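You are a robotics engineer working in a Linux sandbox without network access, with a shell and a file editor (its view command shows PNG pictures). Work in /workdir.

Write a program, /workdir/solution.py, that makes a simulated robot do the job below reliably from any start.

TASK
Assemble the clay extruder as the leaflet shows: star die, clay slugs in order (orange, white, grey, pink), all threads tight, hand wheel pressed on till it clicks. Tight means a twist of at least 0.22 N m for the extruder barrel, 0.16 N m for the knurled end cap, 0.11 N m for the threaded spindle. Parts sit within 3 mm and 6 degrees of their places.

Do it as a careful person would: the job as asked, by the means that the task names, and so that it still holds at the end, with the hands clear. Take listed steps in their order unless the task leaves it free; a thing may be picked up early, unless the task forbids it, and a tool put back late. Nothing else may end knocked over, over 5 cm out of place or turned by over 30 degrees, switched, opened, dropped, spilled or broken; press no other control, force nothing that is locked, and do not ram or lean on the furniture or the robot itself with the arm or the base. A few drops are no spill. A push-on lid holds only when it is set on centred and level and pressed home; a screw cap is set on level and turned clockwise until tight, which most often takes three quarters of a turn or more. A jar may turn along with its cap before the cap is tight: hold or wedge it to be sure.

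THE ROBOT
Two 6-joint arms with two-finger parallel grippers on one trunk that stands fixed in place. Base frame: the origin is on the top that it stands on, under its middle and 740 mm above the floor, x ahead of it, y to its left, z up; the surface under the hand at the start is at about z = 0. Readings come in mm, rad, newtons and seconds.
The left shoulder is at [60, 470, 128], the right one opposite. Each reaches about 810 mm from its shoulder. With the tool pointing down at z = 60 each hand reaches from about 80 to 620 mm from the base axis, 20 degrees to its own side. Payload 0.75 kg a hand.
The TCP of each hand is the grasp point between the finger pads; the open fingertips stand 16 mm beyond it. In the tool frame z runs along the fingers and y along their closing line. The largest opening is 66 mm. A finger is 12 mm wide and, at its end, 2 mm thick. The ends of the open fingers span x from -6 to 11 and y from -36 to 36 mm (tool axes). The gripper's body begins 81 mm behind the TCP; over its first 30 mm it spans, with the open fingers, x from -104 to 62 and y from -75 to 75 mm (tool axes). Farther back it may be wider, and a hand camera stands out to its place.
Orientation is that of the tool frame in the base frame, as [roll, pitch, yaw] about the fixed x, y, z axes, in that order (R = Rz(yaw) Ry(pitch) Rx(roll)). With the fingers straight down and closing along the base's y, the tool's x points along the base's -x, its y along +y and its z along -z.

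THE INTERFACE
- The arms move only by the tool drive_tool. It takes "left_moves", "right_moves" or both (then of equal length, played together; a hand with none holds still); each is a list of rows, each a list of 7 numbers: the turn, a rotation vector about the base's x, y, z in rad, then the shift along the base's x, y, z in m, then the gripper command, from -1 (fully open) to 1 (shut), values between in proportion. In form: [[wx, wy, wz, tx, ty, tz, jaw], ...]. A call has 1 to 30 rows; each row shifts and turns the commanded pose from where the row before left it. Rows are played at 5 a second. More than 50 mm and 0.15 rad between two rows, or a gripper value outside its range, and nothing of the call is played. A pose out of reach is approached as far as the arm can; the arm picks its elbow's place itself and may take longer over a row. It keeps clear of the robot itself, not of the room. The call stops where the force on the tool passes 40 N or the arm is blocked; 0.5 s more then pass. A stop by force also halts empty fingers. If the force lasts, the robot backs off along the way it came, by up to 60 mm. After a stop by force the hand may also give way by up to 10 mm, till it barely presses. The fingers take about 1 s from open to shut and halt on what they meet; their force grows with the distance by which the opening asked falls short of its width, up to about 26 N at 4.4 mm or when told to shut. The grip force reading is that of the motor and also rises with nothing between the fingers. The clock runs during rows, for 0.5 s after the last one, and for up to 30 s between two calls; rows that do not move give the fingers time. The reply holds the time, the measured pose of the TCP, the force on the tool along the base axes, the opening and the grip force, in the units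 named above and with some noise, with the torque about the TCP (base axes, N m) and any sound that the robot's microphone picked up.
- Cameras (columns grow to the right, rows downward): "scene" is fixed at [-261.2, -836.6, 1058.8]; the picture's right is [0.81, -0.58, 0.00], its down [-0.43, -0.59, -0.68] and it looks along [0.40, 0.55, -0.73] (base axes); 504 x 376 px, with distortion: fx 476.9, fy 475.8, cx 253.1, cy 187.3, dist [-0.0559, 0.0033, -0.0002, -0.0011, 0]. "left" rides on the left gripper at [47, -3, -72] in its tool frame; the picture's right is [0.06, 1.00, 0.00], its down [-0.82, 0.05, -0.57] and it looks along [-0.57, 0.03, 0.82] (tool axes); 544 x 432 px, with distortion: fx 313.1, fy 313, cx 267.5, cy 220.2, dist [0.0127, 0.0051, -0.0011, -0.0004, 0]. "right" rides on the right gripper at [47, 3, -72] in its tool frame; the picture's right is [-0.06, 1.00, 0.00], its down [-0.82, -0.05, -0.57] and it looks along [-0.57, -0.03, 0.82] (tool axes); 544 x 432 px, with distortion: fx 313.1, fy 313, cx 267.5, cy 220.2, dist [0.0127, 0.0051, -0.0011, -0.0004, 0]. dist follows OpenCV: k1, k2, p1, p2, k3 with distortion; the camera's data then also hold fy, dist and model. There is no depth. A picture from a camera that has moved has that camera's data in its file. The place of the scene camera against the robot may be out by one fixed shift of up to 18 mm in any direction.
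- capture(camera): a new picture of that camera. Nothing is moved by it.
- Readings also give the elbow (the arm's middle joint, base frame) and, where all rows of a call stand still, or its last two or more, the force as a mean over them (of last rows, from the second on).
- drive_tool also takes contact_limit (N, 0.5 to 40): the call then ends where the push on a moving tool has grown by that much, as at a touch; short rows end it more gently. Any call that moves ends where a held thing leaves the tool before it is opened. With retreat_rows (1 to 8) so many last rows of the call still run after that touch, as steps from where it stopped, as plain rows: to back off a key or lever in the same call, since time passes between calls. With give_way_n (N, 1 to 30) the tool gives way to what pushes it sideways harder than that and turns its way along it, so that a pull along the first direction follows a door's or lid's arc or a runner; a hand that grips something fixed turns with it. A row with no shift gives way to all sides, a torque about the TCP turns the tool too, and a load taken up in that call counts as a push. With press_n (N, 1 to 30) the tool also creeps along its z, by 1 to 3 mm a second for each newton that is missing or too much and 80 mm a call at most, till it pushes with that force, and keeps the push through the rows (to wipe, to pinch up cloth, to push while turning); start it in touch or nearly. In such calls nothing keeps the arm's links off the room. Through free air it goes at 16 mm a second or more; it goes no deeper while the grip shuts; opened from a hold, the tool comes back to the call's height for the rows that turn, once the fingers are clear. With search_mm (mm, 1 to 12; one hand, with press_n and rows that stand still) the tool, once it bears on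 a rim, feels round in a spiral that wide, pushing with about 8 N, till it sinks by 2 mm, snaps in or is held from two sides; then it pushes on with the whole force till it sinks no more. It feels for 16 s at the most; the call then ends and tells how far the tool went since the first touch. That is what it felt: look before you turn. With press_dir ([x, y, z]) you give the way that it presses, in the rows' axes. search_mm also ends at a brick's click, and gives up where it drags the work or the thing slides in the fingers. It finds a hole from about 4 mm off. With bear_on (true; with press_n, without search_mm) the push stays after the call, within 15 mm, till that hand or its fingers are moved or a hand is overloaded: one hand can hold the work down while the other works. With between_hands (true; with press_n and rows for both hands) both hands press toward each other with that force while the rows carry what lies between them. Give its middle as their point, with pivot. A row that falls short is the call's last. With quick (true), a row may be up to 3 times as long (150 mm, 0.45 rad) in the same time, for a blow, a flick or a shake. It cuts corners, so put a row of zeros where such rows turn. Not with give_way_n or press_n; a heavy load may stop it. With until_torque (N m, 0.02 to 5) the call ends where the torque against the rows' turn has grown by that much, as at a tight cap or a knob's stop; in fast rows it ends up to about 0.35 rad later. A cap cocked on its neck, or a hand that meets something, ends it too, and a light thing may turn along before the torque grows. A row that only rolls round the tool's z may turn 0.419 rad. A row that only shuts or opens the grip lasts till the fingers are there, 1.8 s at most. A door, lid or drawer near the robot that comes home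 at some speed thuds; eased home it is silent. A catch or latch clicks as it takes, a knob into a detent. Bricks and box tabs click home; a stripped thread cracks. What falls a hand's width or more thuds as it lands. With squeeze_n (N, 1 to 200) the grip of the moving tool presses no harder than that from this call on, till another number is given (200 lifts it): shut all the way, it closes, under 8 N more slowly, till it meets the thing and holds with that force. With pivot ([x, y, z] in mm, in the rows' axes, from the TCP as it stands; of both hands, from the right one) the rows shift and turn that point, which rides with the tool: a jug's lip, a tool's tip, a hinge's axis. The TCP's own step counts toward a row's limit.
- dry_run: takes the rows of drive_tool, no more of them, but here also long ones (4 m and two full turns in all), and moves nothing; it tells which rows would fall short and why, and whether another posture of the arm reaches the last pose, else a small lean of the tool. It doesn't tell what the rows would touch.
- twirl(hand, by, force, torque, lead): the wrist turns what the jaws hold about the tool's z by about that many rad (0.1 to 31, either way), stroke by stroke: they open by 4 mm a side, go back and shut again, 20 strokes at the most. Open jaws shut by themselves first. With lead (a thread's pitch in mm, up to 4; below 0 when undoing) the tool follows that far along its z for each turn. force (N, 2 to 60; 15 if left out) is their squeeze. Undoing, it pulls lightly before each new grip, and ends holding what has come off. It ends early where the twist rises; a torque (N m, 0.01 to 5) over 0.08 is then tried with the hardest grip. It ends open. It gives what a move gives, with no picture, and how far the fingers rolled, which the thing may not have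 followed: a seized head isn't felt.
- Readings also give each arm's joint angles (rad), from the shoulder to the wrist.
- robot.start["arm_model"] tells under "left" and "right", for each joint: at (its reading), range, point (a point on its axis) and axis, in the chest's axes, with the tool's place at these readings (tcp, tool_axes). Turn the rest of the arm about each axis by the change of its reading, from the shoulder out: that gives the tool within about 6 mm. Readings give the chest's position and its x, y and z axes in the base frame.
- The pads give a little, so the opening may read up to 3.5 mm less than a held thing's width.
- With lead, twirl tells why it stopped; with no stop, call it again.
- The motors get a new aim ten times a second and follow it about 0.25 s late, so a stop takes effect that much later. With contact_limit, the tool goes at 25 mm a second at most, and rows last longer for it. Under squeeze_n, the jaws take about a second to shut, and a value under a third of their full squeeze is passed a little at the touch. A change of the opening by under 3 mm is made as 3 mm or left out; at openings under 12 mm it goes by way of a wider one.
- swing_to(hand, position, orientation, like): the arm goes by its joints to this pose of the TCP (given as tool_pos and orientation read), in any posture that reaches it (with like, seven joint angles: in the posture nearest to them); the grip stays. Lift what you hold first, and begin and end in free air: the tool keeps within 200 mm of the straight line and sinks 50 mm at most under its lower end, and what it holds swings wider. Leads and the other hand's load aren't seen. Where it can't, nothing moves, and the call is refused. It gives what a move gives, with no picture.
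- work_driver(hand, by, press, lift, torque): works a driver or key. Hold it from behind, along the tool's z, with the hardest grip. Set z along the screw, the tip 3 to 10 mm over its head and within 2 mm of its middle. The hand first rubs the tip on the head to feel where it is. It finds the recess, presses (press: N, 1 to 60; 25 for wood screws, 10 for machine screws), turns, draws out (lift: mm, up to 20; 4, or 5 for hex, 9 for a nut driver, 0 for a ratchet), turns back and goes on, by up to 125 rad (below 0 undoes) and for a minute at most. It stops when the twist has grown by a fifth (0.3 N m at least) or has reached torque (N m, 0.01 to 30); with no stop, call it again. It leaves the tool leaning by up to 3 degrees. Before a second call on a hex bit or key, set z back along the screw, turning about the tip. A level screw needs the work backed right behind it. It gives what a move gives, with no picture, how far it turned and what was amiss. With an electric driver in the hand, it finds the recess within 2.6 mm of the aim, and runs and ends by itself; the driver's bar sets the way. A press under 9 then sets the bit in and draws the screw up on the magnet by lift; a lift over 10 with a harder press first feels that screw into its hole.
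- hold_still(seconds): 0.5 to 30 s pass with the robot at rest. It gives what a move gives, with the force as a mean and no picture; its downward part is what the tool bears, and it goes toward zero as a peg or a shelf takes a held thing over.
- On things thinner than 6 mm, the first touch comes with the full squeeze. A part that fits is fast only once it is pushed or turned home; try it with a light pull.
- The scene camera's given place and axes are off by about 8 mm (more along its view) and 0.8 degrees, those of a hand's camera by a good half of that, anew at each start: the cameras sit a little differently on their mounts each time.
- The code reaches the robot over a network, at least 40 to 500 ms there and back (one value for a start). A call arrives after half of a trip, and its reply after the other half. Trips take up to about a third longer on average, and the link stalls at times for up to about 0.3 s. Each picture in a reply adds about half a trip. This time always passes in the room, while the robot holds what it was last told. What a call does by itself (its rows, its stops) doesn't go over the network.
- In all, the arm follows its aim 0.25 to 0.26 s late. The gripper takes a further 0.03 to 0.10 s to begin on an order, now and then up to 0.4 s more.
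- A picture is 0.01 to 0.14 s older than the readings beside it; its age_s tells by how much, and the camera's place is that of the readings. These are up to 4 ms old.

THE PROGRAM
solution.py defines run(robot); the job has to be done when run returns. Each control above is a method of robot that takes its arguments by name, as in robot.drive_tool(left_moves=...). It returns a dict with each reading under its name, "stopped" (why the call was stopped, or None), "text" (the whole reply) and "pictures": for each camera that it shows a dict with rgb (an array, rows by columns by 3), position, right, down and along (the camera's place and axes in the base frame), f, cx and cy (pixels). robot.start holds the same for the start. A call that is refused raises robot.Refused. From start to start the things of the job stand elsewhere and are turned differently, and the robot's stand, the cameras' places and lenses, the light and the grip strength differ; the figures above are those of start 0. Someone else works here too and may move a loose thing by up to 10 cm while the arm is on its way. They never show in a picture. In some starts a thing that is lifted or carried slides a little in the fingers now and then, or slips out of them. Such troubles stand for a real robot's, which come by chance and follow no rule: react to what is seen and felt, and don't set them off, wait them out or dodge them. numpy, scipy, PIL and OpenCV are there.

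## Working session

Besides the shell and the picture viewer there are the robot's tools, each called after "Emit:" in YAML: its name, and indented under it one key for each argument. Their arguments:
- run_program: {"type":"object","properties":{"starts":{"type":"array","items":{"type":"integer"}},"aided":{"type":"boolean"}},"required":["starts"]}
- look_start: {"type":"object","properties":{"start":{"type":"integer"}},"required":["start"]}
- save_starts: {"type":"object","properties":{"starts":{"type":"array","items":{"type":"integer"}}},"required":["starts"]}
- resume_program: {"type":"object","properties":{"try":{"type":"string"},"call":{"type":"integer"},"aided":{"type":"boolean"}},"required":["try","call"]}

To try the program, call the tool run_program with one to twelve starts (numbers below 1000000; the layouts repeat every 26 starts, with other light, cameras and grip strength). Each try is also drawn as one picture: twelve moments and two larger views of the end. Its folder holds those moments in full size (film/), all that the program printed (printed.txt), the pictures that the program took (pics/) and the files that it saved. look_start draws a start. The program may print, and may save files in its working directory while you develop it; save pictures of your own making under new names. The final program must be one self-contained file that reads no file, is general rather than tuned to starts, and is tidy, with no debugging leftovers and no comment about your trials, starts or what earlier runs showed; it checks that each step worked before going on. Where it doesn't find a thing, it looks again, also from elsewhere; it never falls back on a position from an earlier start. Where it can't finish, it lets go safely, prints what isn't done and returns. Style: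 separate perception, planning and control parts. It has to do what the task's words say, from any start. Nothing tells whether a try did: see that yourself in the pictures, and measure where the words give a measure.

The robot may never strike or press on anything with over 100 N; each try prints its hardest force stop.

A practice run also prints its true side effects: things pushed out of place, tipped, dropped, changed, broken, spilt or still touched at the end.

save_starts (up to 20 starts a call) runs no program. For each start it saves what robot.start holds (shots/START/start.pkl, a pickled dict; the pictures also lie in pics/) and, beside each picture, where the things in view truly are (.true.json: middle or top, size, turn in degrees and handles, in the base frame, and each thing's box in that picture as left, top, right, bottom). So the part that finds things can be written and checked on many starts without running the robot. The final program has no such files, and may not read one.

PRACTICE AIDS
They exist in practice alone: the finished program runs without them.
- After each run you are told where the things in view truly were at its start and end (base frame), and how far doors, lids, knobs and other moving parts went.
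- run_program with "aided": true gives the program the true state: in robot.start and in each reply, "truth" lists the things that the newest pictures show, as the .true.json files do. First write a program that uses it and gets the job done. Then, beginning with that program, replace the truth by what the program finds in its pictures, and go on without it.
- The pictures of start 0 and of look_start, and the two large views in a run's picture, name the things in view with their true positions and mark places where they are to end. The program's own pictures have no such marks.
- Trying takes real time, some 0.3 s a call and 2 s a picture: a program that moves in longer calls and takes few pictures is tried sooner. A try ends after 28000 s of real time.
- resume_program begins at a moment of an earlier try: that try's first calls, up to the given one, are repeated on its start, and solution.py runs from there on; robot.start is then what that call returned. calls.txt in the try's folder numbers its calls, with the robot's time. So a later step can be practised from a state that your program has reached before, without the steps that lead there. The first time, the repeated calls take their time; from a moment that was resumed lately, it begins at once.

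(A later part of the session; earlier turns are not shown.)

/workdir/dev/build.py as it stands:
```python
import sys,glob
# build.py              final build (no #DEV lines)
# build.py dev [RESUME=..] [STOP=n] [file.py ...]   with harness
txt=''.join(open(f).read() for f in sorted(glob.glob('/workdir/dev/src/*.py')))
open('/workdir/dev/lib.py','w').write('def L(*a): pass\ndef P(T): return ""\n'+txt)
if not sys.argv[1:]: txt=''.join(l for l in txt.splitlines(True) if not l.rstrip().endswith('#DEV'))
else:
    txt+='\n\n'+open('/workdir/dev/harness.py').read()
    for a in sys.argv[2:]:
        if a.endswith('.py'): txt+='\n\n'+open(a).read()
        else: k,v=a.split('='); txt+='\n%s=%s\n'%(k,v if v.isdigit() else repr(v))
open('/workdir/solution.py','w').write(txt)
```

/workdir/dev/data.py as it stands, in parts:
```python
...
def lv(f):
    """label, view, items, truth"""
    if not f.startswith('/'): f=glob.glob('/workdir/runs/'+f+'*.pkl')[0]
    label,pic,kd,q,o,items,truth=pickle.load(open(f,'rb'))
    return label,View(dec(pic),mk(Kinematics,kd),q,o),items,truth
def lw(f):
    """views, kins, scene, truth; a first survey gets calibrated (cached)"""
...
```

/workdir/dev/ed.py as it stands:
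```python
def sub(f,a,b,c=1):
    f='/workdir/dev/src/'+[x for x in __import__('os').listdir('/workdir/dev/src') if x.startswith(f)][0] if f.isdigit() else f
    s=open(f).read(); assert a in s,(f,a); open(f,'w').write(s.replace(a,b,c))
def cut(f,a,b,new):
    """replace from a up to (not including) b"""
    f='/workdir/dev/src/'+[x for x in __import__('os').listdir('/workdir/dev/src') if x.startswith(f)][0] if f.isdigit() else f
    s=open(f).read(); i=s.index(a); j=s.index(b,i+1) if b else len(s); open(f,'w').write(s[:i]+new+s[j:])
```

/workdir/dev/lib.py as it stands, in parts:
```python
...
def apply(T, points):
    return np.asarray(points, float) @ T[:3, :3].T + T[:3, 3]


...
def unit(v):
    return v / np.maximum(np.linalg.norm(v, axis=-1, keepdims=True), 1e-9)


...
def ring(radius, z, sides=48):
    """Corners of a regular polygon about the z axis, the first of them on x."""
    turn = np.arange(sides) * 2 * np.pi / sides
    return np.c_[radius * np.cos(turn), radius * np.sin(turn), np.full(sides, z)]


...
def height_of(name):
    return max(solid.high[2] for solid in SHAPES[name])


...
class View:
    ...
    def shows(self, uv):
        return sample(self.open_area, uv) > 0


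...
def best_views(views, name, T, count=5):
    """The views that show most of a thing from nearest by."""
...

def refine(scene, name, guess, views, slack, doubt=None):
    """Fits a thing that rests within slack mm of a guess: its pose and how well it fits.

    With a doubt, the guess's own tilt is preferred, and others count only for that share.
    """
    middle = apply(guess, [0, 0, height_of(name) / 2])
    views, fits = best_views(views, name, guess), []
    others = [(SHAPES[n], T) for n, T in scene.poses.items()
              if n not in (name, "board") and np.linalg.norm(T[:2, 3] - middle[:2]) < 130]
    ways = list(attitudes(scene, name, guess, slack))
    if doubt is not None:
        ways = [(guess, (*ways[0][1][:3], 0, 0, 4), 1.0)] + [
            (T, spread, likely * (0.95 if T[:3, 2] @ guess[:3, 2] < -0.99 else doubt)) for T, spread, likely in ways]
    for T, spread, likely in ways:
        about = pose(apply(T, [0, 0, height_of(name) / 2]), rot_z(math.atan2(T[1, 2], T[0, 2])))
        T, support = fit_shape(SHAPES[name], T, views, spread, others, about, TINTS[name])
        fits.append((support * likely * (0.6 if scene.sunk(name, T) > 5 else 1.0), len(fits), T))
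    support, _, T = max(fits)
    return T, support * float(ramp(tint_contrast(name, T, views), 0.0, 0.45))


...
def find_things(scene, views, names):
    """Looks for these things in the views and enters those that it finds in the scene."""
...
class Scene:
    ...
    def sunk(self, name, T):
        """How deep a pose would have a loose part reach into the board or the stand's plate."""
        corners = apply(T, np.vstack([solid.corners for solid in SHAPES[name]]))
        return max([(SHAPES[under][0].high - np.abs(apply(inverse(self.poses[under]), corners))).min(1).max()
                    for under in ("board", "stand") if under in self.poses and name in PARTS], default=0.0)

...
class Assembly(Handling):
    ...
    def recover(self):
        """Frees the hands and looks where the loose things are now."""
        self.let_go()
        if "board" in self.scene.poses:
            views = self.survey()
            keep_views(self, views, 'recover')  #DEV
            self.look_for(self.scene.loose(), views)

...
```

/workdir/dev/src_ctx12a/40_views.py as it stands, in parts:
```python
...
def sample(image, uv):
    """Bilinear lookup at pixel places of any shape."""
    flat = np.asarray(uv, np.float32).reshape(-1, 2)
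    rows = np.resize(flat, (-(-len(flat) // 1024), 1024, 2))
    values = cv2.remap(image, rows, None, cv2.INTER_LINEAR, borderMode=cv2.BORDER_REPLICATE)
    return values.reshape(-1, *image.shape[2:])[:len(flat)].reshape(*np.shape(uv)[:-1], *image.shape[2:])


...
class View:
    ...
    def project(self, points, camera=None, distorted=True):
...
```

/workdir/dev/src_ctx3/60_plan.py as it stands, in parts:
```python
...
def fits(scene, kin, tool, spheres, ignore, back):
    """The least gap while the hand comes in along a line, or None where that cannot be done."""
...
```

View /workdir/out/a.png

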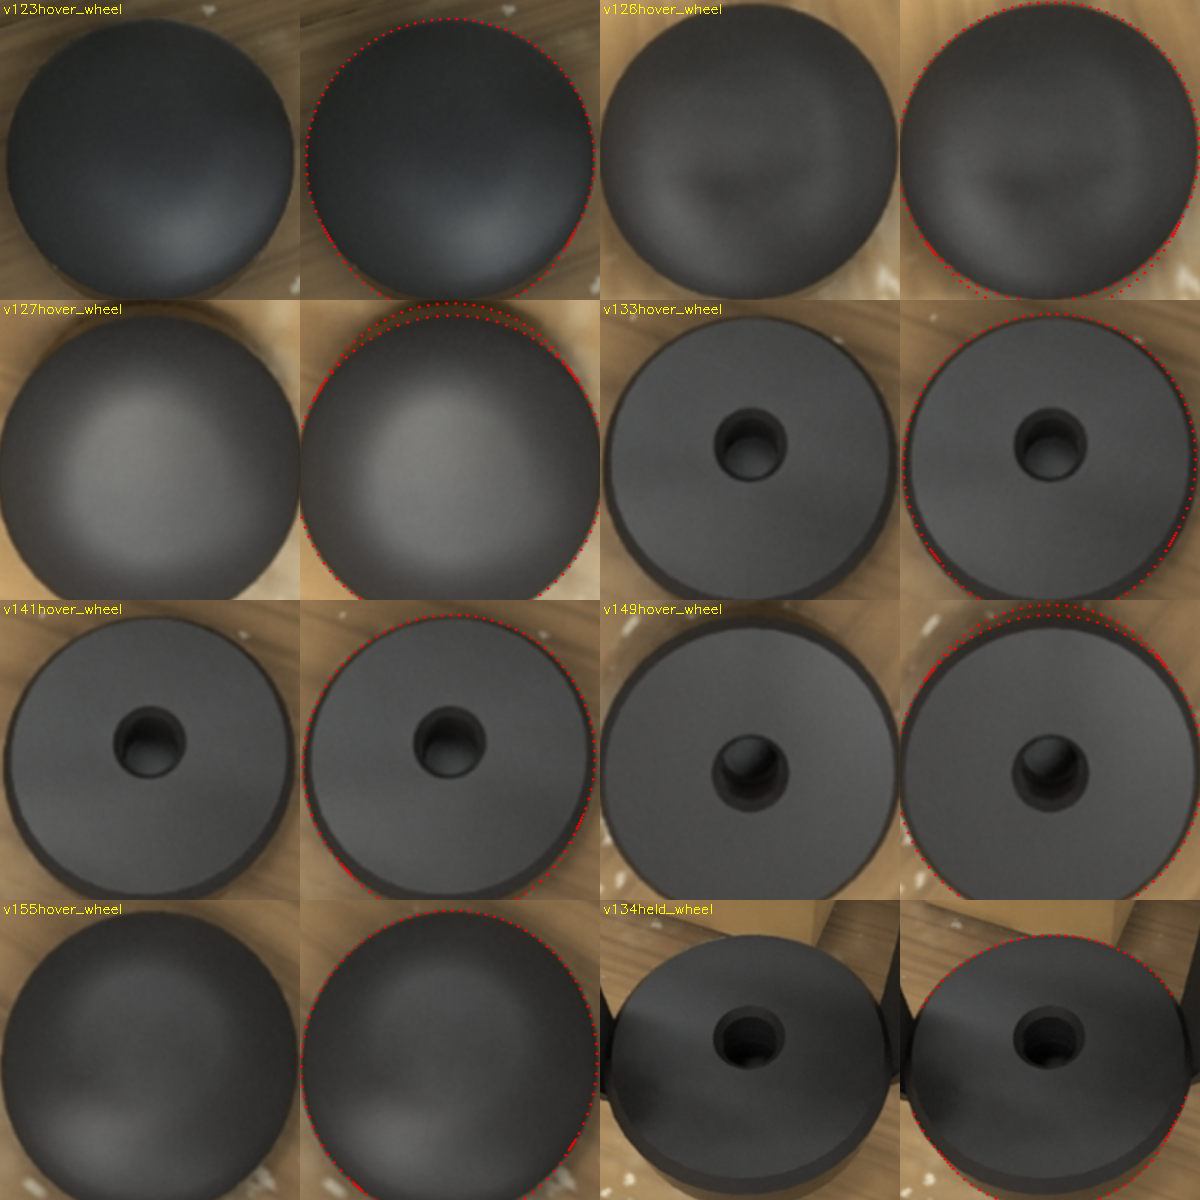

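```bash
cd /workdir/dev; cat > t20.py <<'E'
from data import *
def bore(T,v):
    face=apply(T,[0,0,0 if (v.eye-T[:3,3])@T[:3,2]<0 else 19])
    a,b=(np.log(sample(v.smooth,v.project(face+ring(r,0,16)@T[:3,:3].T)).mean(1)+10) for r in (4,10))
    return np.median(b)-np.median(a), abs(unit(v.eye-face)@T[:3,2])
out=[]
for f in sorted(glob.glob('/workdir/runs/05[2-9]*/v*_hover_wheel.pkl')+glob.glob('/workdir/runs/04*/v*_hover_wheel.pkl')):
    l,v,items,t=lv(f); n,T=items[0]
    b,c=bore(T,v); out.append((round(b,2),round(c,2),round(T[2,2],1),f[14:-16]))
out.sort()
print(len(out)); print(out[:5]); print(*out[-22:],sep='\n')
print([o for o in out if o[2]<0.9])
E
python3 t20.py; sed -n 1,232p src/40_views.py | grep -n "def \|class "
```

```text
144
[(np.float32(-0.11), np.float64(0.94), np.float64(1.0), '059_start101/v114'), (np.float32(-0.1), np.float64(0.92), np.float64(1.0), '057_start75/v128'), (np.float32(-0.1), np.float64(0.93), np.float64(1.0), '040_start3/v130'), (np.float32(-0.09), np.float64(0.93), np.float64(1.0), '045_start37/v115'), (np.float32(-0.09), np.float64(0.94), np.float64(1.0), '045_start38/v111')]
(np.float32(0.01), np.float64(0.93), np.float64(1.0), '059_start101/v117')
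(np.float32(0.01), np.float64(0.93), np.float64(1.0), '059_start95/v114')
(np.float32(0.01), np.float64(0.93), np.float64(1.0), '059_start98/v123')
(np.float32(0.01), np.float64(0.94), np.float64(1.0), '057_start82/v112')
(np.float32(0.01), np.float64(0.94), np.float64(1.0), '058_start87/v109')
(np.float32(0.01), np.float64(0.94), np.float64(1.0), '059_start100/v115')
(np.float32(0.02), np.float64(0.93), np.float64(1.0), '057_start76/v129')
(np.float32(0.02), np.float64(0.93), np.float64(1.0), '057_start81/v126')
(np.float32(0.02), np.float64(0.94), np.float64(1.0), '040_start13/v114')
(np.float32(0.03), np.float64(0.38), np.float64(-0.0), '059_start98/v130')
(np.float32(0.04), np.float64(0.39), np.float64(-0.0), '059_start98/v152')
(np.float32(0.04), np.float64(0.93), np.float64(1.0), '049_start43/v123')
(np.float32(0.04), np.float64(0.93), np.float64(1.0), '057_start78/v101')
(np.float32(0.04), np.float64(0.93), np.float64(1.0), '059_start104/v126')
(np.float32(0.05), np.float64(0.93), np.float64(1.0), '045_start26/v101')
(np.float32(0.05), np.float64(0.94), np.float64(1.0), '044_start13/v001')
(np.float32(0.05), np.float64(0.95), np.float64(1.0), '049_start39/v099')
(np.float32(0.06), np.float64(0.94), np.float64(1.0), '052_start65/v131')
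(np.float32(0.1), np.float64(0.94), np.float64(1.0), '058_start91/v100')
(np.float32(0.65), np.float64(0.95), np.float64(1.0), '059_start98/v133')
(np.float32(0.66), np.float64(0.95), np.float64(1.0), '059_start98/v141')
(np.float32(1.08), np.float64(0.94), np.float64(-1.0), '059_start98/v149')
[(np.float32(-0.06), np.float64(0.95), np.float64(-1.0), '059_start98/v126'), (np.float32(-0.03), np.float64(0.93), np.float64(-1.0), '059_start98/v127'), (np.float32(0.03), np.float64(0.38), np.float64(-0.0), '059_start98/v130'), (np.float32(0.04), np.float64(0.39), np.float64(-0.0), '059_start98/v152'), (np.float32(1.08), np.float64(0.94), np.float64(-1.0), '059_start98/v149')]
7:def sample(image, uv):
15:def ground_grid(x_range, y_range, step, z):
20:class View:
23:    def __init__(self, picture, kin, read_joints, opening):
34:    def slopes(self):
38:    def place(self):
52:    def project(self, points, camera=None, distorted=True):
66:    def directions(self, uv):
72:    def shows(self, uv):
76:def finger_edges(view, mount):
91:def peak_offset(before, at, after):
96:def find_fingers(views):
102:    def contrast(mount, gap):
121:def track_grain(views, search):
161:def table_level(heights):
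168:def calibrate(views):
182:    def unpack(x):
186:    def intersect(x, levels, trust):
197:    def errors(x, levels, trust):
```

```bash
cd /workdir/dev; ls ../runs/059_start98/w*; cat > t21.py <<'E'
from data import *
def bore(T,v):
    facing=unit(v.eye-T[:3,3])@T[:3,2]
    uv=[v.project(apply(T,ring(r,19*(facing>0),16))) for r in (4,10)]
    a,b=(np.log(np.median(sample(v.smooth,p))+10) for p in uv)
    return round(float(b-a),2), round(float(facing),1), int(v.shows(uv[1]).all())
for f in sorted(glob.glob('/workdir/runs/059_start98/w*recover.pkl')+glob.glob('/workdir/runs/059_start10*/w*recover.pkl')+glob.glob('/workdir/runs/058*/w*recover.pkl')):
    views,kins,sc,truth=lw(f)
    if 'wheel' not in sc.poses: continue
    T,q=refine(sc,'wheel',sc.poses['wheel'],views,5)
    print(f[14:],round(T[2,2],1),round(q,2),[bore(T,v) for v in best_views(views,'wheel',T)])
E
python3 t21.py
```

```text
../runs/059_start98/w001_survey.pkl
../runs/059_start98/w003_near.pkl
../runs/059_start98/w008_near.pkl
../runs/059_start98/w025_recover.pkl
../runs/059_start98/w140_recover.pkl
../runs/059_start98/w148_recover.pkl
058_start86/w060_recover.pkl 1.0 1.23 [(-0.03, 1.0, 1), (-0.03, 1.0, 1), (-0.02, 0.9, 1), (0.01, 0.7, 1), (0.0, 0.8, 1)]
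058_start86/w104_recover.pkl 1.0 1.16 [(-0.02, 1.0, 1), (-0.06, 1.0, 1), (-0.0, 1.0, 1), (-0.02, 0.9, 1), (0.02, 0.4, 1)]
058_start88/w011_recover.pkl 1.0 1.25 [(-0.05, 1.0, 1), (-0.04, 0.9, 1), (0.0, 0.9, 1), (0.0, 0.6, 1)]
058_start90/w062_recover.pkl 1.0 1.21 [(-0.04, 1.0, 1), (-0.04, 1.0, 1), (-0.01, 0.6, 1), (0.02, 0.8, 0), (-0.0, 0.9, 0)]
058_start91/w018_recover.pkl 1.0 1.16 [(-0.02, 0.9, 1), (-0.01, 0.8, 1), (0.01, 0.8, 1), (-0.0, 0.6, 1), (0.01, 0.6, 0)]
059_start103/w012_recover.pkl 1.0 1.04 [(-0.0, 0.9, 1), (-0.01, 0.9, 1), (-0.0, 0.8, 1), (0.0, 0.6, 1), (-0.0, 0.6, 0)]
059_start103/w024_recover.pkl 1.0 1.12 [(-0.02, 1.0, 1), (-0.02, 1.0, 1), (-0.0, 0.8, 1), (-0.02, 0.8, 1), (0.01, 0.7, 1)]
059_start103/w093_recover.pkl 1.0 1.02 [(-0.01, 0.9, 1), (-0.0, 0.9, 1), (-0.0, 0.7, 1), (0.01, 0.6, 1), (0.0, 0.6, 0)]
059_start104/w024_recover.pkl 1.0 1.16 [(-0.03, 1.0, 1), (0.01, 0.6, 1), (0.0, 0.8, 0), (0.02, 0.9, 0), (-0.02, 0.9, 0)]
059_start104/w026_recover.pkl 1.0 1.18 [(-0.04, 1.0, 1), (-0.05, 1.0, 1), (-0.0, 0.9, 1), (-0.02, 0.8, 1), (0.0, 0.5, 1)]
059_start98/w025_recover.pkl 1.0 1.11 [(0.0, 0.9, 1), (-0.02, 0.9, 1), (0.0, 0.8, 1), (0.01, 0.6, 1), (0.01, 0.6, 0)]
059_start98/w140_recover.pkl 1.0 1.0 [(0.97, 1.0, 1), (0.83, 0.9, 1), (0.89, 0.9, 1), (0.78, 0.9, 1), (0.31, 0.5, 1)]
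059_start98/w148_recover.pkl -1.0 0.81 [(0.64, -1.0, 1), (0.89, -0.9, 1), (0.92, -0.9, 1), (0.82, -0.9, 1), (0.01, -0.5, 1)]
```

```bash
cd /workdir/dev; python3 - <<'E'
from ed import *
sub('50','''def refine(scene''','''def bore_belies(T, views):
    """Whether the views show the other face of the wheel than this pose would: only its foot has a dark bore."""
    wrong = []
    for view in views:
        facing = unit(view.eye - T[:3, 3]) @ T[:3, 2]
        inner, outer = (view.project(apply(T, ring(radius, height_of("wheel") * (facing > 0), 16))) for radius in (4, 10))
        if abs(facing) > 0.6 and view.shows(outer).all():
            dark = np.median(sample(view.smooth, inner)) + 10 < 0.75 * (np.median(sample(view.smooth, outer)) + 10)
            wrong.append(dark == (facing > 0))
    return sum(wrong) > len(wrong) / 2


def refine(scene''')
sub('50','''        fits.append((support * likely * (0.6 if scene.sunk(name, T) > 5 else 1.0), len(fits), T))
''','''        amiss = scene.sunk(name, T) > 5 or (name == "wheel" and bore_belies(T, views))
        fits.append((support * likely * (0.6 if amiss else 1.0), len(fits), T))
''')
E
python3 build.py dev; cat > t22.py <<'E'
from data import *
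for f in ['059_start98/w140','059_start98/w148','059_start98/w025']:
    views,kins,sc,truth=lw(f)
    find_things(sc,views,['wheel']); print(f,sc.poses['wheel'][:3,3],sc.poses['wheel'][2,2],sc.quality['wheel'])
for f in 'v123 v126 v127 v130 v133 v141 v149 v152 v155'.split():
    l,v,items,t=lv('059_start98/'+f); n,T=items[0]
    T2,q=refine(sc,'wheel',T,[v],4,doubt=0.8); print(f,T[2,2].round(2),T2[2,2].round(2),round(q,2))
E
python3 t22.py; grep -n -B14 "TROUBLE" ../runs/059_start104/log.txt | grep -v "settle\|fits" | cut -c1-200
```

```text
059_start98/w140 [ 330.08 -319.48   27.32] -1.0 0.9168581982290027
059_start98/w148 [ 308.56 -300.56   27.5 ] -1.0 0.811852090074173
059_start98/w025 [495.96 227.96   9.36] 1.0 1.1086770981914542
v123 1.0 1.0 1.19
v126 -1.0 1.0 0.85
v127 -1.0 1.0 1.01
v130 -0.0 -0.0 0.93
v133 1.0 -1.0 1.02
v141 1.0 -1.0 1.01
v149 -1.0 -1.0 1.1
v152 -0.0 -0.0 0.96
v155 1.0 1.0 1.24
75-  lowered tool [ 304.3 -148.4   91.9] tilt 1.3 yaw -119.8 F [0.0, 0.4, 1.5] M [-0.02, 0.02, 0.01] op 33.6
76-  die in by 2.347076580331816 tool [ 304.3 -149.2   88.1] tilt 1.3 yaw -120.1 F [-0.45, 0.26, 2.9] M [0.1, 0.04, -0.02] op 33.6
77-  peek star die 
78-  in tube star die [0.  0.5 1. ] 0.94
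79-CHECKPOINT s04 call 123 t 255.9 cpu 28 07:11:55
80-DONE put the star die in
81-relay barrel tool [334.1  77.7  32.1] tilt 35.0 yaw 162.4 held [-46.1   0.   39.4] tilt 55.0 yaw 180.0 58
82-hover barrel left [303.2  87.2  74.4] tilt 34.5 yaw 163.1 seen [392.1  59.4  26.4] tilt 90.0 yaw 162.4 moved [ 0.44 -0.09  0.02] q 0.60 
84-  gripped 33.2 24.7 held [-45.9   0.5  39.2] tilt 55.0 yaw -179.8 
86-  in hand [-45.5   0.   39.2] tilt 54.8 yaw -179.8 [ 0.82  0.   -0.58] 0.44 opening 33.2 at [391.9  61.6  63.8] tilt 89.4 yaw -61.1 
87-set down barrel standing [190.  -0.   9.] tilt 0.0 yaw -0.1 [195.8  -0.1  68.8] tilt 54.8 yaw -179.9
88-  #132 drive_tool {} STOPPED stopped in row 5 (left hand): the held thing left the tool; the commanded pose is now the measured one
89:TROUBLE screw the barrel tight the barrel slipped out of the left hand 
90-FOUND shift 0 stand q0.59 !! at [ 304. -150.   31.]; block q1.08 !! at [ 393. -307.   31.]; cap q0.85 !! at [ 441. -117.   20.]; orange slug q0.63 !! at [ 149. -111.   12.]; pink slug q0.77 !! at [
91-relay barrel tool [359.3 147.3  28.5] tilt 35.2 yaw 167.3 held [52.1  0.  39.4] tilt 55.0 yaw 180.0 58
92-hover barrel left [388.1 141.5  73.1] tilt 35.6 yaw 167.9 seen [294.6 158.1  26.2] tilt 89.8 yaw 168.4 moved [-0.98 -3.53 -0.09] q 0.52 
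94-  gripped 33.6 24.3 held [52.9 -0.1 39.5] tilt 55.0 yaw -179.9 
95-  #172 drive_tool {} STOPPED stopped in row 6 (left hand): the held thing left the tool; the commanded pose is now the measured one
96:TROUBLE screw the barrel tight the barrel slipped out of the left hand 
```

Emit:
run_program:
  starts: [105,106,107,108,109,110,111,112,113,114]

```text
start 105: the program ran to its end; ended at 1660 s after 714 calls; force stops 0; side effects: none; picture: runs/060_start105/film.png
truly, at the start (base frame, mm): cast extruder stand middle [351.0, 0.0, 31.0], turned -90.0 degrees; six-sided die holder middle [291.0, 160.0, 27.0], turned -90.0 degrees; star die middle [219.0, 27.0, 14.0], turned 110.0 degrees; orange clay slug middle [113.0, 28.0, 8.0], turned -164.0 degrees; white clay slug middle [138.0, -38.0, 8.0], turned -15.0 degrees; grey clay slug middle [305.0, -112.0, 17.0], turned 60.0 degrees; pink clay slug middle [489.0, -102.0, 17.0], turned 38.0 degrees; extruder piston middle [328.0, -202.0, 18.0], turned -93.0 degrees; extruder barrel middle [385.0, 112.0, 26.0], turned -105.0 degrees; knurled end cap middle [365.0, -135.0, 21.0], turned -177.0 degrees; threaded spindle middle [374.0, -239.0, 20.0], turned -100.0 degrees; hand wheel middle [378.0, 294.0, 19.0], turned 16.0 degrees; spindle block middle [441.0, -270.0, 32.0], turned -90.0 degrees; extruder ware board middle [371.0, 0.0, 5.0], turned -90.0 degrees; square die middle [291.0, 325.0, 14.0], turned -90.0 degrees; clay extruder leaflet middle [644.0, 0.0, 133.0], turned -90.0 degrees
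truly, at the end (base frame, mm): cast extruder stand middle [282.0, -103.0, 31.0], turned -88.0 degrees; six-sided die holder middle [282.0, -103.0, 55.0], turned -90.0 degrees; extruder barrel middle [282.0, -103.0, 110.0], turned 17.0 degrees; knurled end cap middle [282.0, -103.0, 159.0], turned -158.0 degrees; threaded spindle middle [282.0, -103.0, 200.0], turned -9.0 degrees; hand wheel middle [282.0, -103.0, 252.0], turned -54.0 degrees; square die middle [290.0, 324.0, 14.0], turned -90.0 degrees; spindle block middle [440.0, -271.0, 32.0], turned -90.0 degrees; terracotta pinch bowl middle [666.0, 503.0, 26.0], turned -90.0 degrees
Trouble with 'screw the spindle tight': no free way was found for the hand
The extruder is assembled.

start 106: the program ran to its end; ended at 1108 s after 524 calls; force stops 0; side effects: none; picture: runs/060_start106/film.png
truly, at the start (base frame, mm): cast extruder stand middle [442.0, -42.0, 31.0], turned 91.0 degrees; six-sided die holder middle [291.0, 160.0, 27.0], turned -90.0 degrees; star die middle [307.0, -50.0, 14.0], turned -28.0 degrees; orange clay slug middle [128.0, 4.0, 8.0], turned 129.0 degrees; white clay slug middle [242.0, -374.0, 17.0], turned 95.0 degrees; grey clay slug middle [125.0, -255.0, 8.0], turned -117.0 degrees; pink clay slug middle [373.0, -193.0, 17.0], turned 6.0 degrees; extruder piston middle [341.0, -240.0, 18.0], turned -90.0 degrees; extruder barrel middle [385.0, 195.0, 26.0], turned -31.0 degrees; knurled end cap middle [474.0, -170.0, 21.0], turned -115.0 degrees; threaded spindle middle [386.0, -322.0, 20.0], turned 82.0 degrees; hand wheel middle [371.0, 277.0, 19.0], turned -156.0 degrees; extruder ware board middle [371.0, 0.0, 5.0], turned -90.0 degrees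; spindle block middle [441.0, -270.0, 32.0], turned -90.0 degrees; clay extruder leaflet middle [644.0, 0.0, 133.0], turned -90.0 degrees; square die middle [291.0, 325.0, 14.0], turned -90.0 degrees
truly, at the end (base frame, mm): cast extruder stand middle [273.0, -101.0, 31.0], turned 80.0 degrees; six-sided die holder middle [273.0, -101.0, 55.0], turned -101.0 degrees; extruder barrel middle [273.0, -101.0, 110.0], turned -145.0 degrees; knurled end cap middle [273.0, -101.0, 159.0], turned -105.0 degrees; threaded spindle middle [273.0, -101.0, 200.0], turned -17.0 degrees; hand wheel middle [273.0, -101.0, 252.0], turned 145.0 degrees; square die middle [290.0, 324.0, 14.0], turned -90.0 degrees; spindle block middle [437.0, -272.0, 32.0], turned -90.0 degrees; sealed red paint pot middle [666.0, -427.0, 31.0], turned -78.0 degrees; terracotta pinch bowl middle [666.0, 503.0, 26.0], turned -90.0 degrees
The extruder is assembled.

start 107: the program ran to its end; ended at 1438 s after 726 calls; force stops 0; side effects: none; picture: runs/060_start107/film.png
truly, at the start (base frame, mm): cast extruder stand middle [351.0, 0.0, 31.0], turned -90.0 degrees; six-sided die holder middle [291.0, 160.0, 27.0], turned -90.0 degrees; star die middle [235.0, 294.0, 14.0], turned 85.0 degrees; orange clay slug middle [297.0, -108.0, 17.0], turned -175.0 degrees; white clay slug middle [221.0, -77.0, 17.0], turned 49.0 degrees; grey clay slug middle [208.0, -262.0, 17.0], turned -169.0 degrees; pink clay slug middle [371.0, -130.0, 17.0], turned 77.0 degrees; extruder piston middle [327.0, -287.0, 18.0], turned 103.0 degrees; extruder barrel middle [439.0, 105.0, 26.0], turned 8.0 degrees; knurled end cap middle [452.0, 5.0, 21.0], turned 93.0 degrees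; threaded spindle middle [379.0, -306.0, 20.0], turned -92.0 degrees; hand wheel middle [448.0, 221.0, 19.0], turned -113.0 degrees; extruder ware board middle [371.0, 0.0, 5.0], turned -90.0 degrees; spindle block middle [441.0, -270.0, 32.0], turned -90.0 degrees; square die middle [291.0, 325.0, 14.0], turned -90.0 degrees; clay extruder leaflet middle [644.0, 0.0, 133.0], turned -90.0 degrees
truly, at the end (base frame, mm): cast extruder stand middle [318.0, -161.0, 31.0], turned -94.0 degrees; six-sided die holder middle [318.0, -161.0, 55.0], turned -156.0 degrees; extruder barrel middle [318.0, -161.0, 110.0], turned -144.0 degrees; knurled end cap middle [318.0, -161.0, 159.0], turned 27.0 degrees; threaded spindle middle [318.0, -161.0, 200.0], turned -41.0 degrees; hand wheel middle [318.0, -161.0, 252.0], turned 173.0 degrees; square die middle [290.0, 324.0, 14.0], turned -90.0 degrees; spindle block middle [439.0, -273.0, 32.0], turned -90.0 degrees; sealed red paint pot middle [666.0, -427.0, 31.0], turned -78.0 degrees; terracotta pinch bowl middle [666.0, 503.0, 26.0], turned -90.0 degrees
Trouble with 'bring the stand within reach': the orange slug slipped out of the right hand
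Trouble with 'put the grey slug in': the grey slug slipped out of the right hand
The extruder is assembled.

start 108: the program ran to its end; ended at 1390 s after 677 calls; force stops 0; side effects: none; picture: runs/060_start108/film.png
truly, at the start (base frame, mm): cast extruder stand middle [292.0, -84.0, 31.0], turned -69.0 degrees; six-sided die holder middle [83.0, -43.0, 18.0], turned -9.0 degrees; star die middle [165.0, 240.0, 14.0], turned -169.0 degrees; orange clay slug middle [174.0, -126.0, 17.0], turned 126.0 degrees; grey clay slug middle [240.0, -412.0, 17.0], turned -76.0 degrees; pink clay slug middle [447.0, -128.0, 17.0], turned 2.0 degrees; extruder piston middle [291.0, -290.0, 18.0], turned -90.0 degrees; extruder barrel middle [398.0, 95.0, 26.0], turned -70.0 degrees; knurled end cap middle [418.0, -68.0, 21.0], turned -24.0 degrees; threaded spindle middle [310.0, -429.0, 20.0], turned -93.0 degrees; hand wheel middle [344.0, 270.0, 19.0], turned 144.0 degrees; spindle block middle [391.0, -320.0, 32.0], turned -90.0 degrees; extruder ware board middle [321.0, -50.0, 5.0], turned -90.0 degrees; square die middle [241.0, 275.0, 14.0], turned -90.0 degrees; clay extruder leaflet middle [594.0, -50.0, 133.0], turned -90.0 degrees; sealed green paint pot middle [641.0, -397.0, 31.0], turned -78.0 degrees
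truly, at the end (base frame, mm): cast extruder stand middle [272.0, -116.0, 31.0], turned -68.0 degrees; six-sided die holder middle [272.0, -116.0, 55.0], turned -69.0 degrees; extruder barrel middle [272.0, -116.0, 110.0], turned -119.0 degrees; knurled end cap middle [272.0, -116.0, 159.0], turned -15.0 degrees; threaded spindle middle [272.0, -116.0, 200.0], turned 122.0 degrees; hand wheel middle [272.0, -116.0, 252.0], turned 83.0 degrees; spindle block middle [388.0, -323.0, 32.0], turned -90.0 degrees; square die middle [241.0, 274.0, 14.0], turned -90.0 degrees; terracotta pinch bowl middle [616.0, 453.0, 26.0], turned -90.0 degrees; sealed red paint pot middle [616.0, -477.0, 31.0], turned -78.0 degrees; sealed green paint pot middle [641.0, -397.0, 31.0], turned -78.0 degrees
Trouble with 'screw the barrel tight': the barrel slipped out of the right hand
The extruder is assembled.

start 109: the program ran to its end; ended at 1178 s after 599 calls; force stops 0; side effects: none; picture: runs/060_start109/film.png
truly, at the start (base frame, mm): cast extruder stand middle [351.0, -50.0, 31.0], turned -90.0 degrees; six-sided die holder middle [291.0, 110.0, 27.0], turned -90.0 degrees; star die middle [233.0, 102.0, 14.0], turned 100.0 degrees; orange clay slug middle [159.0, -120.0, 8.0], turned 34.0 degrees; white clay slug middle [233.0, -178.0, 17.0], turned 13.0 degrees; grey clay slug middle [261.0, -247.0, 17.0], turned -54.0 degrees; pink clay slug middle [476.0, -40.0, 17.0], turned -57.0 degrees; extruder barrel middle [440.0, 57.0, 26.0], turned -155.0 degrees; knurled end cap middle [406.0, -167.0, 21.0], turned -46.0 degrees; threaded spindle middle [528.0, -297.0, 14.0], turned 40.0 degrees; hand wheel middle [484.0, 231.0, 19.0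], turned -153.0 degrees; spindle block middle [441.0, -320.0, 32.0], turned -90.0 degrees; extruder ware board middle [371.0, -50.0, 5.0], turned -90.0 degrees; square die middle [291.0, 275.0, 14.0], turned -90.0 degrees; clay extruder leaflet middle [644.0, -50.0, 133.0], turned -90.0 degrees; sealed green paint pot middle [691.0, -397.0, 31.0], turned -78.0 degrees
truly, at the end (base frame, mm): cast extruder stand middle [333.0, -147.0, 31.0], turned -92.0 degrees; extruder barrel middle [333.0, -147.0, 110.0], turned -108.0 degrees; knurled end cap middle [333.0, -147.0, 159.0], turned -39.0 degrees; threaded spindle middle [333.0, -147.0, 200.0], turned 90.0 degrees; hand wheel middle [333.0, -147.0, 252.0], turned 116.0 degrees; spindle block middle [437.0, -323.0, 32.0], turned -90.0 degrees; square die middle [291.0, 274.0, 14.0], turned -90.0 degrees; sealed red paint pot middle [666.0, -477.0, 31.0], turned -78.0 degrees; terracotta pinch bowl middle [666.0, 453.0, 26.0], turned -90.0 degrees
The extruder is assembled.

start 110: the program ran to its end; ended at 1289 s after 537 calls; force stops 0; side effects: none; picture: runs/060_start110/film.png
truly, at the start (base frame, mm): cast extruder stand middle [384.0, -4.0, 31.0], turned -11.0 degrees; six-sided die holder middle [291.0, 160.0, 27.0], turned -90.0 degrees; orange clay slug middle [325.0, -363.0, 17.0], turned 116.0 degrees; white clay slug middle [244.0, -221.0, 17.0], turned -128.0 degrees; grey clay slug middle [148.0, -31.0, 8.0], turned 121.0 degrees; pink clay slug middle [501.0, -91.0, 17.0], turned -34.0 degrees; extruder piston middle [329.0, -212.0, 18.0], turned -15.0 degrees; extruder barrel middle [505.0, 43.0, 26.0], turned -32.0 degrees; knurled end cap middle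 [409.0, -164.0, 21.0], turned -15.0 degrees; threaded spindle middle [440.0, -376.0, 20.0], turned -26.0 degrees; hand wheel middle [365.0, 282.0, 19.0], turned 21.0 degrees; extruder ware board middle [371.0, 0.0, 5.0], turned -90.0 degrees; spindle block middle [441.0, -270.0, 32.0], turned -90.0 degrees; clay extruder leaflet middle [644.0, 0.0, 133.0], turned -90.0 degrees; sealed green paint pot middle [691.0, -347.0, 31.0], turned -78.0 degrees; sealed red paint pot middle [666.0, -427.0, 31.0], turned -78.0 degrees
truly, at the end (base frame, mm): cast extruder stand middle [281.0, -110.0, 31.0], turned -12.0 degrees; six-sided die holder middle [281.0, -110.0, 55.0], turned -133.0 degrees; extruder barrel middle [281.0, -110.0, 110.0], turned -71.0 degrees; knurled end cap middle [281.0, -110.0, 159.0], turned 5.0 degrees; hand wheel middle [281.0, -110.0, 252.0], turned -38.0 degrees; square die middle [290.0, 324.0, 14.0], turned -90.0 degrees; spindle block middle [439.0, -272.0, 32.0], turned -90.0 degrees; sealed red paint pot middle [666.0, -427.0, 31.0], turned -78.0 degrees; terracotta pinch bowl middle [666.0, 503.0, 26.0], turned -90.0 degrees
The extruder is assembled.

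start 111: the program ran to its end; ended at 1507 s after 761 calls; force stops 0; side effects: none; picture: runs/060_start111/film.png
truly, at the start (base frame, mm): cast extruder stand middle [351.0, 0.0, 31.0], turned -90.0 degrees; six-sided die holder middle [291.0, 160.0, 27.0], turned -90.0 degrees; star die middle [202.0, 274.0, 12.0], turned 112.0 degrees; orange clay slug middle [188.0, -48.0, 13.0], turned -87.0 degrees; white clay slug middle [298.0, -176.0, 17.0], turned -107.0 degrees; grey clay slug middle [146.0, -125.0, 8.0], turned 125.0 degrees; pink clay slug middle [495.0, 60.0, 17.0], turned 142.0 degrees; extruder piston middle [351.0, -326.0, 18.0], turned -176.0 degrees; extruder barrel middle [478.0, -36.0, 26.0], turned -148.0 degrees; knurled end cap middle [472.0, -153.0, 21.0], turned -18.0 degrees; threaded spindle middle [534.0, -265.0, 16.0], turned 18.0 degrees; hand wheel middle [439.0, 334.0, 19.0], turned -96.0 degrees; spindle block middle [441.0, -270.0, 32.0], turned -90.0 degrees; extruder ware board middle [371.0, 0.0, 5.0], turned -90.0 degrees; square die middle [291.0, 325.0, 14.0], turned -90.0 degrees; clay extruder leaflet middle [644.0, 0.0, 133.0], turned -90.0 degrees
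truly, at the end (base frame, mm): cast extruder stand middle [298.0, -154.0, 31.0], turned -92.0 degrees; six-sided die holder middle [298.0, -154.0, 55.0], turned -154.0 degrees; extruder barrel middle [298.0, -154.0, 110.0], turned 118.0 degrees; knurled end cap middle [298.0, -154.0, 159.0], turned -11.0 degrees; hand wheel middle [298.0, -154.0, 252.0], turned 176.0 degrees; square die middle [290.0, 323.0, 14.0], turned -90.0 degrees; spindle block middle [437.0, -274.0, 32.0], turned -90.0 degrees; sealed red paint pot middle [666.0, -427.0, 31.0], turned -78.0 degrees; terracotta pinch bowl middle [666.0, 503.0, 26.0], turned -90.0 degrees
Trouble with 'put the star die in': the star die slipped out of the left hand
Trouble with 'put the pink slug in': the pink slug slipped out of the right hand
Trouble with 'screw the spindle tight': the spindle slipped out of the right hand
The extruder is assembled.

start 112: the program ran to its end; ended at 1774 s after 801 calls; force stops 0; side effects: none; picture: runs/060_start112/film.png
truly, at the start (base frame, mm): cast extruder stand middle [301.0, 0.0, 31.0], turned -90.0 degrees; six-sided die holder middle [83.0, 88.0, 18.0], turned 31.0 degrees; star die middle [166.0, 85.0, 14.0], turned -100.0 degrees; orange clay slug middle [149.0, -240.0, 14.0], turned 1.0 degrees; white clay slug middle [178.0, -347.0, 17.0], turned 163.0 degrees; grey clay slug middle [255.0, -207.0, 17.0], turned 151.0 degrees; pink clay slug middle [404.0, -50.0, 17.0], turned -57.0 degrees; extruder piston middle [279.0, -345.0, 18.0], turned -133.0 degrees; extruder barrel middle [404.0, 56.0, 26.0], turned 165.0 degrees; knurled end cap middle [312.0, -199.0, 21.0], turned 98.0 degrees; threaded spindle middle [319.0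, -285.0, 20.0], turned 116.0 degrees; hand wheel middle [373.0, 328.0, 19.0], turned -25.0 degrees; extruder ware board middle [321.0, 0.0, 5.0], turned -90.0 degrees; spindle block middle [391.0, -270.0, 32.0], turned -90.0 degrees; clay extruder leaflet middle [594.0, 0.0, 133.0], turned -90.0 degrees; sealed red paint pot middle [616.0, -427.0, 31.0], turned -78.0 degrees
truly, at the end (base frame, mm): cast extruder stand middle [227.0, -92.0, 31.0], turned -90.0 degrees; six-sided die holder middle [226.0, -92.0, 55.0], turned 29.0 degrees; extruder barrel middle [226.0, -92.0, 110.0], turned -168.0 degrees; knurled end cap middle [226.0, -92.0, 159.0], turned -146.0 degrees; hand wheel middle [226.0, -92.0, 252.0], turned -86.0 degrees; square die middle [240.0, 324.0, 14.0], turned -90.0 degrees; spindle block middle [388.0, -273.0, 32.0], turned -90.0 degrees; sealed red paint pot middle [616.0, -427.0, 31.0], turned -78.0 degrees; sealed green paint pot middle [641.0, -347.0, 31.0], turned -78.0 degrees
Trouble with 'put the star die in': the star die slipped out of the right hand
Trouble with 'press the hand wheel on': the wheel slipped out of the right hand
The extruder is assembled.

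start 113: the program ran to its end; ended at 1222 s after 573 calls; force stops 0; side effects: none; picture: runs/060_start113/film.png
truly, at the start (base frame, mm): cast extruder stand middle [301.0, 0.0, 31.0], turned -90.0 degrees; six-sided die holder middle [241.0, 160.0, 27.0], turned -90.0 degrees; star die middle [191.0, 222.0, 14.0], turned 146.0 degrees; orange clay slug middle [118.0, -206.0, 8.0], turned -11.0 degrees; white clay slug middle [214.0, -141.0, 17.0], turned -158.0 degrees; grey clay slug middle [197.0, -365.0, 17.0], turned 50.0 degrees; pink clay slug middle [291.0, -160.0, 17.0], turned -90.0 degrees; extruder piston middle [297.0, -346.0, 18.0], turned -111.0 degrees; extruder barrel middle [429.0, -23.0, 26.0], turned -172.0 degrees; knurled end cap middle [424.0, -112.0, 21.0], turned 123.0 degrees; threaded spindle middle [362.0, -374.0, 20.0], turned -156.0 degrees; hand wheel middle [453.0, 295.0, 19.0], turned -167.0 degrees; extruder ware board middle [321.0, 0.0, 5.0], turned -90.0 degrees; spindle block middle [391.0, -270.0, 32.0], turned -90.0 degrees; clay extruder leaflet middle [598.0, 9.0, 133.0], turned -91.0 degrees; sealed red paint pot middle [616.0, -427.0, 31.0], turned -78.0 degrees
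truly, at the end (base frame, mm): cast extruder stand middle [318.0, -127.0, 31.0], turned -86.0 degrees; six-sided die holder middle [318.0, -127.0, 55.0], turned -147.0 degrees; extruder barrel middle [318.0, -127.0, 110.0], turned -99.0 degrees; knurled end cap middle [318.0, -127.0, 159.0], turned 131.0 degrees; threaded spindle middle [318.0, -127.0, 200.0], turned -15.0 degrees; hand wheel middle [318.0, -127.0, 252.0], turned 134.0 degrees; square die middle [241.0, 324.0, 14.0], turned -90.0 degrees; spindle block middle [390.0, -272.0, 32.0], turned -90.0 degrees; sealed red paint pot middle [616.0, -427.0, 31.0], turned -78.0 degrees; sealed green paint pot middle [641.0, -347.0, 31.0], turned -78.0 degrees
Trouble with 'put the star die in': the fingers closed to 0 mm, which is not the width of the star die
The extruder is assembled.

start 114: the program ran to its end; ended at 1372 s after 618 calls; force stops 0; side effects: none; picture: runs/060_start114/film.png
truly, at the start (base frame, mm): cast extruder stand middle [351.0, 0.0, 31.0], turned -90.0 degrees; six-sided die holder middle [291.0, 160.0, 27.0], turned -90.0 degrees; star die middle [244.0, 239.0, 14.0], turned -124.0 degrees; orange clay slug middle [298.0, 104.0, 17.0], turned -145.0 degrees; white clay slug middle [246.0, -398.0, 17.0], turned -12.0 degrees; grey clay slug middle [198.0, -104.0, 13.0], turned -115.0 degrees; pink clay slug middle [382.0, 177.0, 17.0], turned 17.0 degrees; extruder piston middle [359.0, -230.0, 18.0], turned -63.0 degrees; extruder barrel middle [465.0, 18.0, 26.0], turned 103.0 degrees; knurled end cap middle [486.0, -75.0, 21.0], turned 43.0 degrees; threaded spindle middle [533.0, -277.0, 16.0], turned 59.0 degrees; hand wheel middle [454.0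, 295.0, 19.0], turned -99.0 degrees; square die middle [291.0, 325.0, 14.0], turned -90.0 degrees; extruder ware board middle [371.0, 0.0, 5.0], turned -90.0 degrees; spindle block middle [441.0, -270.0, 32.0], turned -90.0 degrees; clay extruder leaflet middle [644.0, 0.0, 133.0], turned -90.0 degrees
truly, at the end (base frame, mm): cast extruder stand middle [292.0, -133.0, 31.0], turned -91.0 degrees; six-sided die holder middle [292.0, -133.0, 55.0], turned -92.0 degrees; extruder barrel middle [292.0, -133.0, 110.0], turned 31.0 degrees; knurled end cap middle [292.0, -133.0, 159.0], turned 55.0 degrees; threaded spindle middle [292.0, -133.0, 200.0], turned -16.0 degrees; hand wheel middle [292.0, -133.0, 252.0], turned -170.0 degrees; square die middle [290.0, 323.0, 14.0], turned -90.0 degrees; spindle block middle [439.0, -273.0, 32.0], turned -90.0 degrees; sealed red paint pot middle [666.0, -427.0, 31.0], turned -78.0 degrees; terracotta pinch bowl middle [666.0, 503.0, 26.0], turned -90.0 degrees
Trouble with 'put the grey slug in': the grey slug slipped out of the right hand
The extruder is assembled.
```

```bash
cd /workdir/dev; python3 sm.py 060 | grep -v "thud\|slipped"; cd ../runs;  for s in $(seq 105 114); do echo "$s $(head -1 060_start$s/log.txt | grep -o '\(white\|grey\) slug [^;]*' | sed 's/q[0-9.]* !! at//' | tr '\n' ' ') shade: $(grep -o 'shade .*' 060_start$s/log.txt | tr '\n' ' ')"; done; grep -B12 -A12 "TROUBLE" 060_start105/log.txt | grep -v "settle\|fits" | cut -c1-220
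```

```text
060_start105 done 13 t 1653.7 relay 10 setdown 10 push 1 flip 1 surv 0 near 2 tw 0.38 0.36 0.29 tube 3/.93 -4/.78 -2/.77 0/.72 0/.71 1/.74 wheel 
      TROUBLE screw the spindle tight no free way was found for the hand
060_start106 done 13 t 1103.1 relay 6 setdown 5 push 1 flip 0 surv 0 near 2 tw 0.40 0.36 0.32 tube 2/.94 -5/.84 -2/.86 -2/.83 0/.83 -2/.77 wheel 
060_start107 done 13 t 1433.1 relay 11 setdown 12 push 1 flip 1 surv 0 near 1 tw 0.37 0.39 0.24 tube 1/.91 -3/.82 -4/.81 -3/.79 -3/.73 -2/.76 wheel 
060_start108 done 13 t 1385.1 relay 8 setdown 8 push 1 flip 1 surv 0 near 2 tw 0.41 0.37 0.27 tube 1/.93 -5/.77 -1/.76 -1/.72 0/.75 -2/.71 wheel 
060_start109 done 13 t 1173.4 relay 9 setdown 9 push 1 flip 0 surv 0 near 2 tw 0.39 0.49 0.23 tube 2/.96 -3/.87 -3/.85 0/.81 0/.77 -1/.68 wheel 
      SLID spindle
060_start110 done 13 t 1282.1 relay 6 setdown 6 push 1 flip 0 surv 0 near 1 tw 0.40 0.39 0.30 tube 1/.95 -3/.82 -2/.81 -1/.78 0/.78 -1/.75 wheel 
060_start111 done 13 t 1502.6 relay 10 setdown 11 push 1 flip 1 surv 0 near 1 tw 0.40 0.60 0.29 tube 2/.94 -4/.82 -3/.79 -2/.77 -2/.74 -2/.72 wheel 
060_start112 done 13 t 1768.4 relay 8 setdown 11 push 1 flip 1 surv 2 near 2 tw 0.40 0.42 0.30 tube 2/.94 -3/.84 0/.85 -2/.80 -1/.78 -1/.76 wheel 
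      SLID white slug
060_start113 done 13 t 1216.9 relay 6 setdown 6 push 1 flip 0 surv 0 near 1 tw 0.41 0.42 0.30 tube 0/.95 -3/.87 -3/.84 -1/.83 -1/.83 -2/.73 wheel 
      TROUBLE put the star die in the fingers closed to 0 mm, which is not the width of the star die
060_start114 done 13 t 1366.8 relay 10 setdown 9 push 1 flip 0 surv 0 near 2 tw 0.50 0.38 0.41 tube 2/.91 -4/.78 -2/.80 -2/.74 0/.75 -2/.77 wheel 
105 white slug  [132. -39.   9.] grey slug  [ 299. -113.   17.]  shade: shade 0.15 
106 white slug  [ 247. -371.   17.] grey slug  [ 128. -253.    8.]  shade: shade 0.14 
107 white slug  [220. -81.  18.] grey slug  [ 207. -264.   17.]  shade: shade 0.03 
108 white slug  [ 257. -231.   17.] grey slug  [ 241. -407.   17.]  shade: shade 0.16 
109 white slug  [ 233. -177.   17.] grey slug  [ 262. -246.   17.]  shade: shade 0.14 
110 white slug  [ 248. -221.   17.] grey slug  [151. -32.   8.]  shade: shade 0.21 
111 white slug  [ 305. -175.   17.] grey slug  [ 154. -125.    8.]  shade: shade 0.19 
112 white slug  [ 171. -345.   18.] grey slug  [ 247. -206.   17.]  shade: shade 0.21 shade 0.27 
113 white slug  [ 214. -143.   17.] grey slug  [ 195. -366.   17.]  shade: shade 0.22 
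114 white slug  [ 247. -397.   17.] grey slug  [ 197. -104.   13.]  shade: shade 0.12 
  stroke 3.7792001609465773 True tool [ 276.9 -103.9  169.1] tilt 0.7 yaw 165.5 F [-0.2, 0.3, 0.1] M [-0.01, 0.04, -0.32] op 43.4
  gauge cap [-0.29  0.41 -0.48] was 0.0 0.63 
  twists [-0.02  0.    0.03  0.06  0.13  0.23  0.33  0.36  0.48] friction 0.06 most 0.36 
CHECKPOINT s11 call 512 t 1184.2 cpu 44 07:55:36
DONE screw the cap tight
relay spindle tool [ 371.4 -206.6   30.1] tilt 28.8 yaw 79.6 held [-69.9   0.   56. ] tilt 55.0 yaw 180.0 52
TROUBLE screw the spindle tight no free way was found for the hand 
FOUND shift 0 stand q0.85 !! at [ 275. -102.   31.]; block q0.98 !! at [ 435. -272.   31.]; wheel q1.25 !! at [373. 291.  19.]; square die q0.96 !! at [286. 322.  14.]; spindle q0.52 !! at [ 365. -241.   20.]
relay spindle tool [ 371.5 -207.5   29.4] tilt 28.8 yaw 79.5 held [-69.9   0.   56. ] tilt 55.0 yaw 180.0 52
hover spindle right [ 374.8 -180.7   75.5] tilt 28.6 yaw 79.4 seen [ 359.6 -295.    14. ] tilt 83.8 yaw -99.6 moved [ 4.15 -0.74  0.01] q 0.54 
  gripped 26.9 22.1 held [-69.9   0.6  55.4] tilt 55.1 yaw -179.8 
  in hand [-69.   -0.9  54.9] tilt 54.8 yaw -179.4 [ 0.82  0.01 -0.58] 0.53 opening 26.9 at [ 357.5 -295.3   54.2] tilt 84.4 yaw -95.0 
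set down spindle standing [ 435.3 -272.2   13.6] tilt 0.0 yaw -45.7 [ 438.8 -276.   101.6] tilt 54.8 yaw 135.6
  in hand [-69.   -1.4  55. ] tilt 54.7 yaw -179.4 [ 0.82  0.02 -0.58] 0.73 opening 26.9 at [ 470.2 -242.7   79.3] tilt 0.8 yaw -46.6 
  aim block [ 435.6 -271.8    8.4] tilt 0.0 yaw 0.1 moved [ 0.36  0.41 -0.14] 0.87 
```

```bash
cd /workdir/runs; grep -n -A9 "TROUBLE" 060_start112/log.txt | grep -v "settle\|fits" | sed 's/q[0-9.]* !! at//g' | cut -c1-260; grep -c . 060_start112/log.txt; grep -n MISSING 060_start112/log.txt | grep -o "^[0-9]*:\|[a-z ]*MISSING"
```

```text
77:TROUBLE put the star die in the star die slipped out of the right hand 
78-FOUND shift 0 stand  [220. -90.  31.]; block  [ 383. -270.   31.]; cap  [ 304. -199.   20.]; star die MISSING; orange slug  [ 142. -240.   12.]; pink slug  [395. -51.  17.]; wheel  [365. 326.  19.]; square die  [233. 323.  14.]; piston  [ 271. -345.   18.];
79-FOUND shift 0 star die MISSING
80-FOUND shift 0 star die MISSING
81-  peek star die 
82-  in tube star die [-0.5 -1.   2. ] 0.94
83-CHECKPOINT s04 call 227 t 477.0 cpu 50 07:46:11
84-DONE put the star die in
85-hover barrel right [106.3   1.3 140.1] tilt 0.2 yaw -95.9 seen [109.2   1.    0.5] tilt 0.0 yaw 84.0 moved [0.47 0.94 0.17] q 0.72 
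--
449:TROUBLE press the hand wheel on the wheel slipped out of the right hand 
450-FOUND shift 0 stand  [220. -90.  31.]; block  [ 380. -272.   31.]; wheel  [188.  81.  19.]; square die  [233. 323.  14.]
451-hover wheel right [189.2  79.4  80.7] tilt 0.7 yaw -108.3 seen [188.5  83.    9.5] tilt 0.0 yaw 71.6 moved [ 0.61  1.87 -0.12] q 1.20 
454-  gripped 53.2 23.6 held [ 1.2 -0.  19.2] tilt 0.1 yaw -180.0 
456-  in hand [ 0.8  0.  18.7] tilt 0.2 yaw -180.0 [ 0. -0. -1.] 0.83 opening 53.2 at [188.7  81.9  45.2] tilt 0.8 yaw 71.9 
458-  in hand [ 0.8  0.1 18.7] tilt 0.3 yaw -180.0 [ 0. -0. -1.] 0.90 opening 53.2 at [186.2 -57.6 291.2] tilt 0.8 yaw 60.2 
481
78:
 star die MISSING
79:
 star die MISSING
80:
 star die MISSING
```

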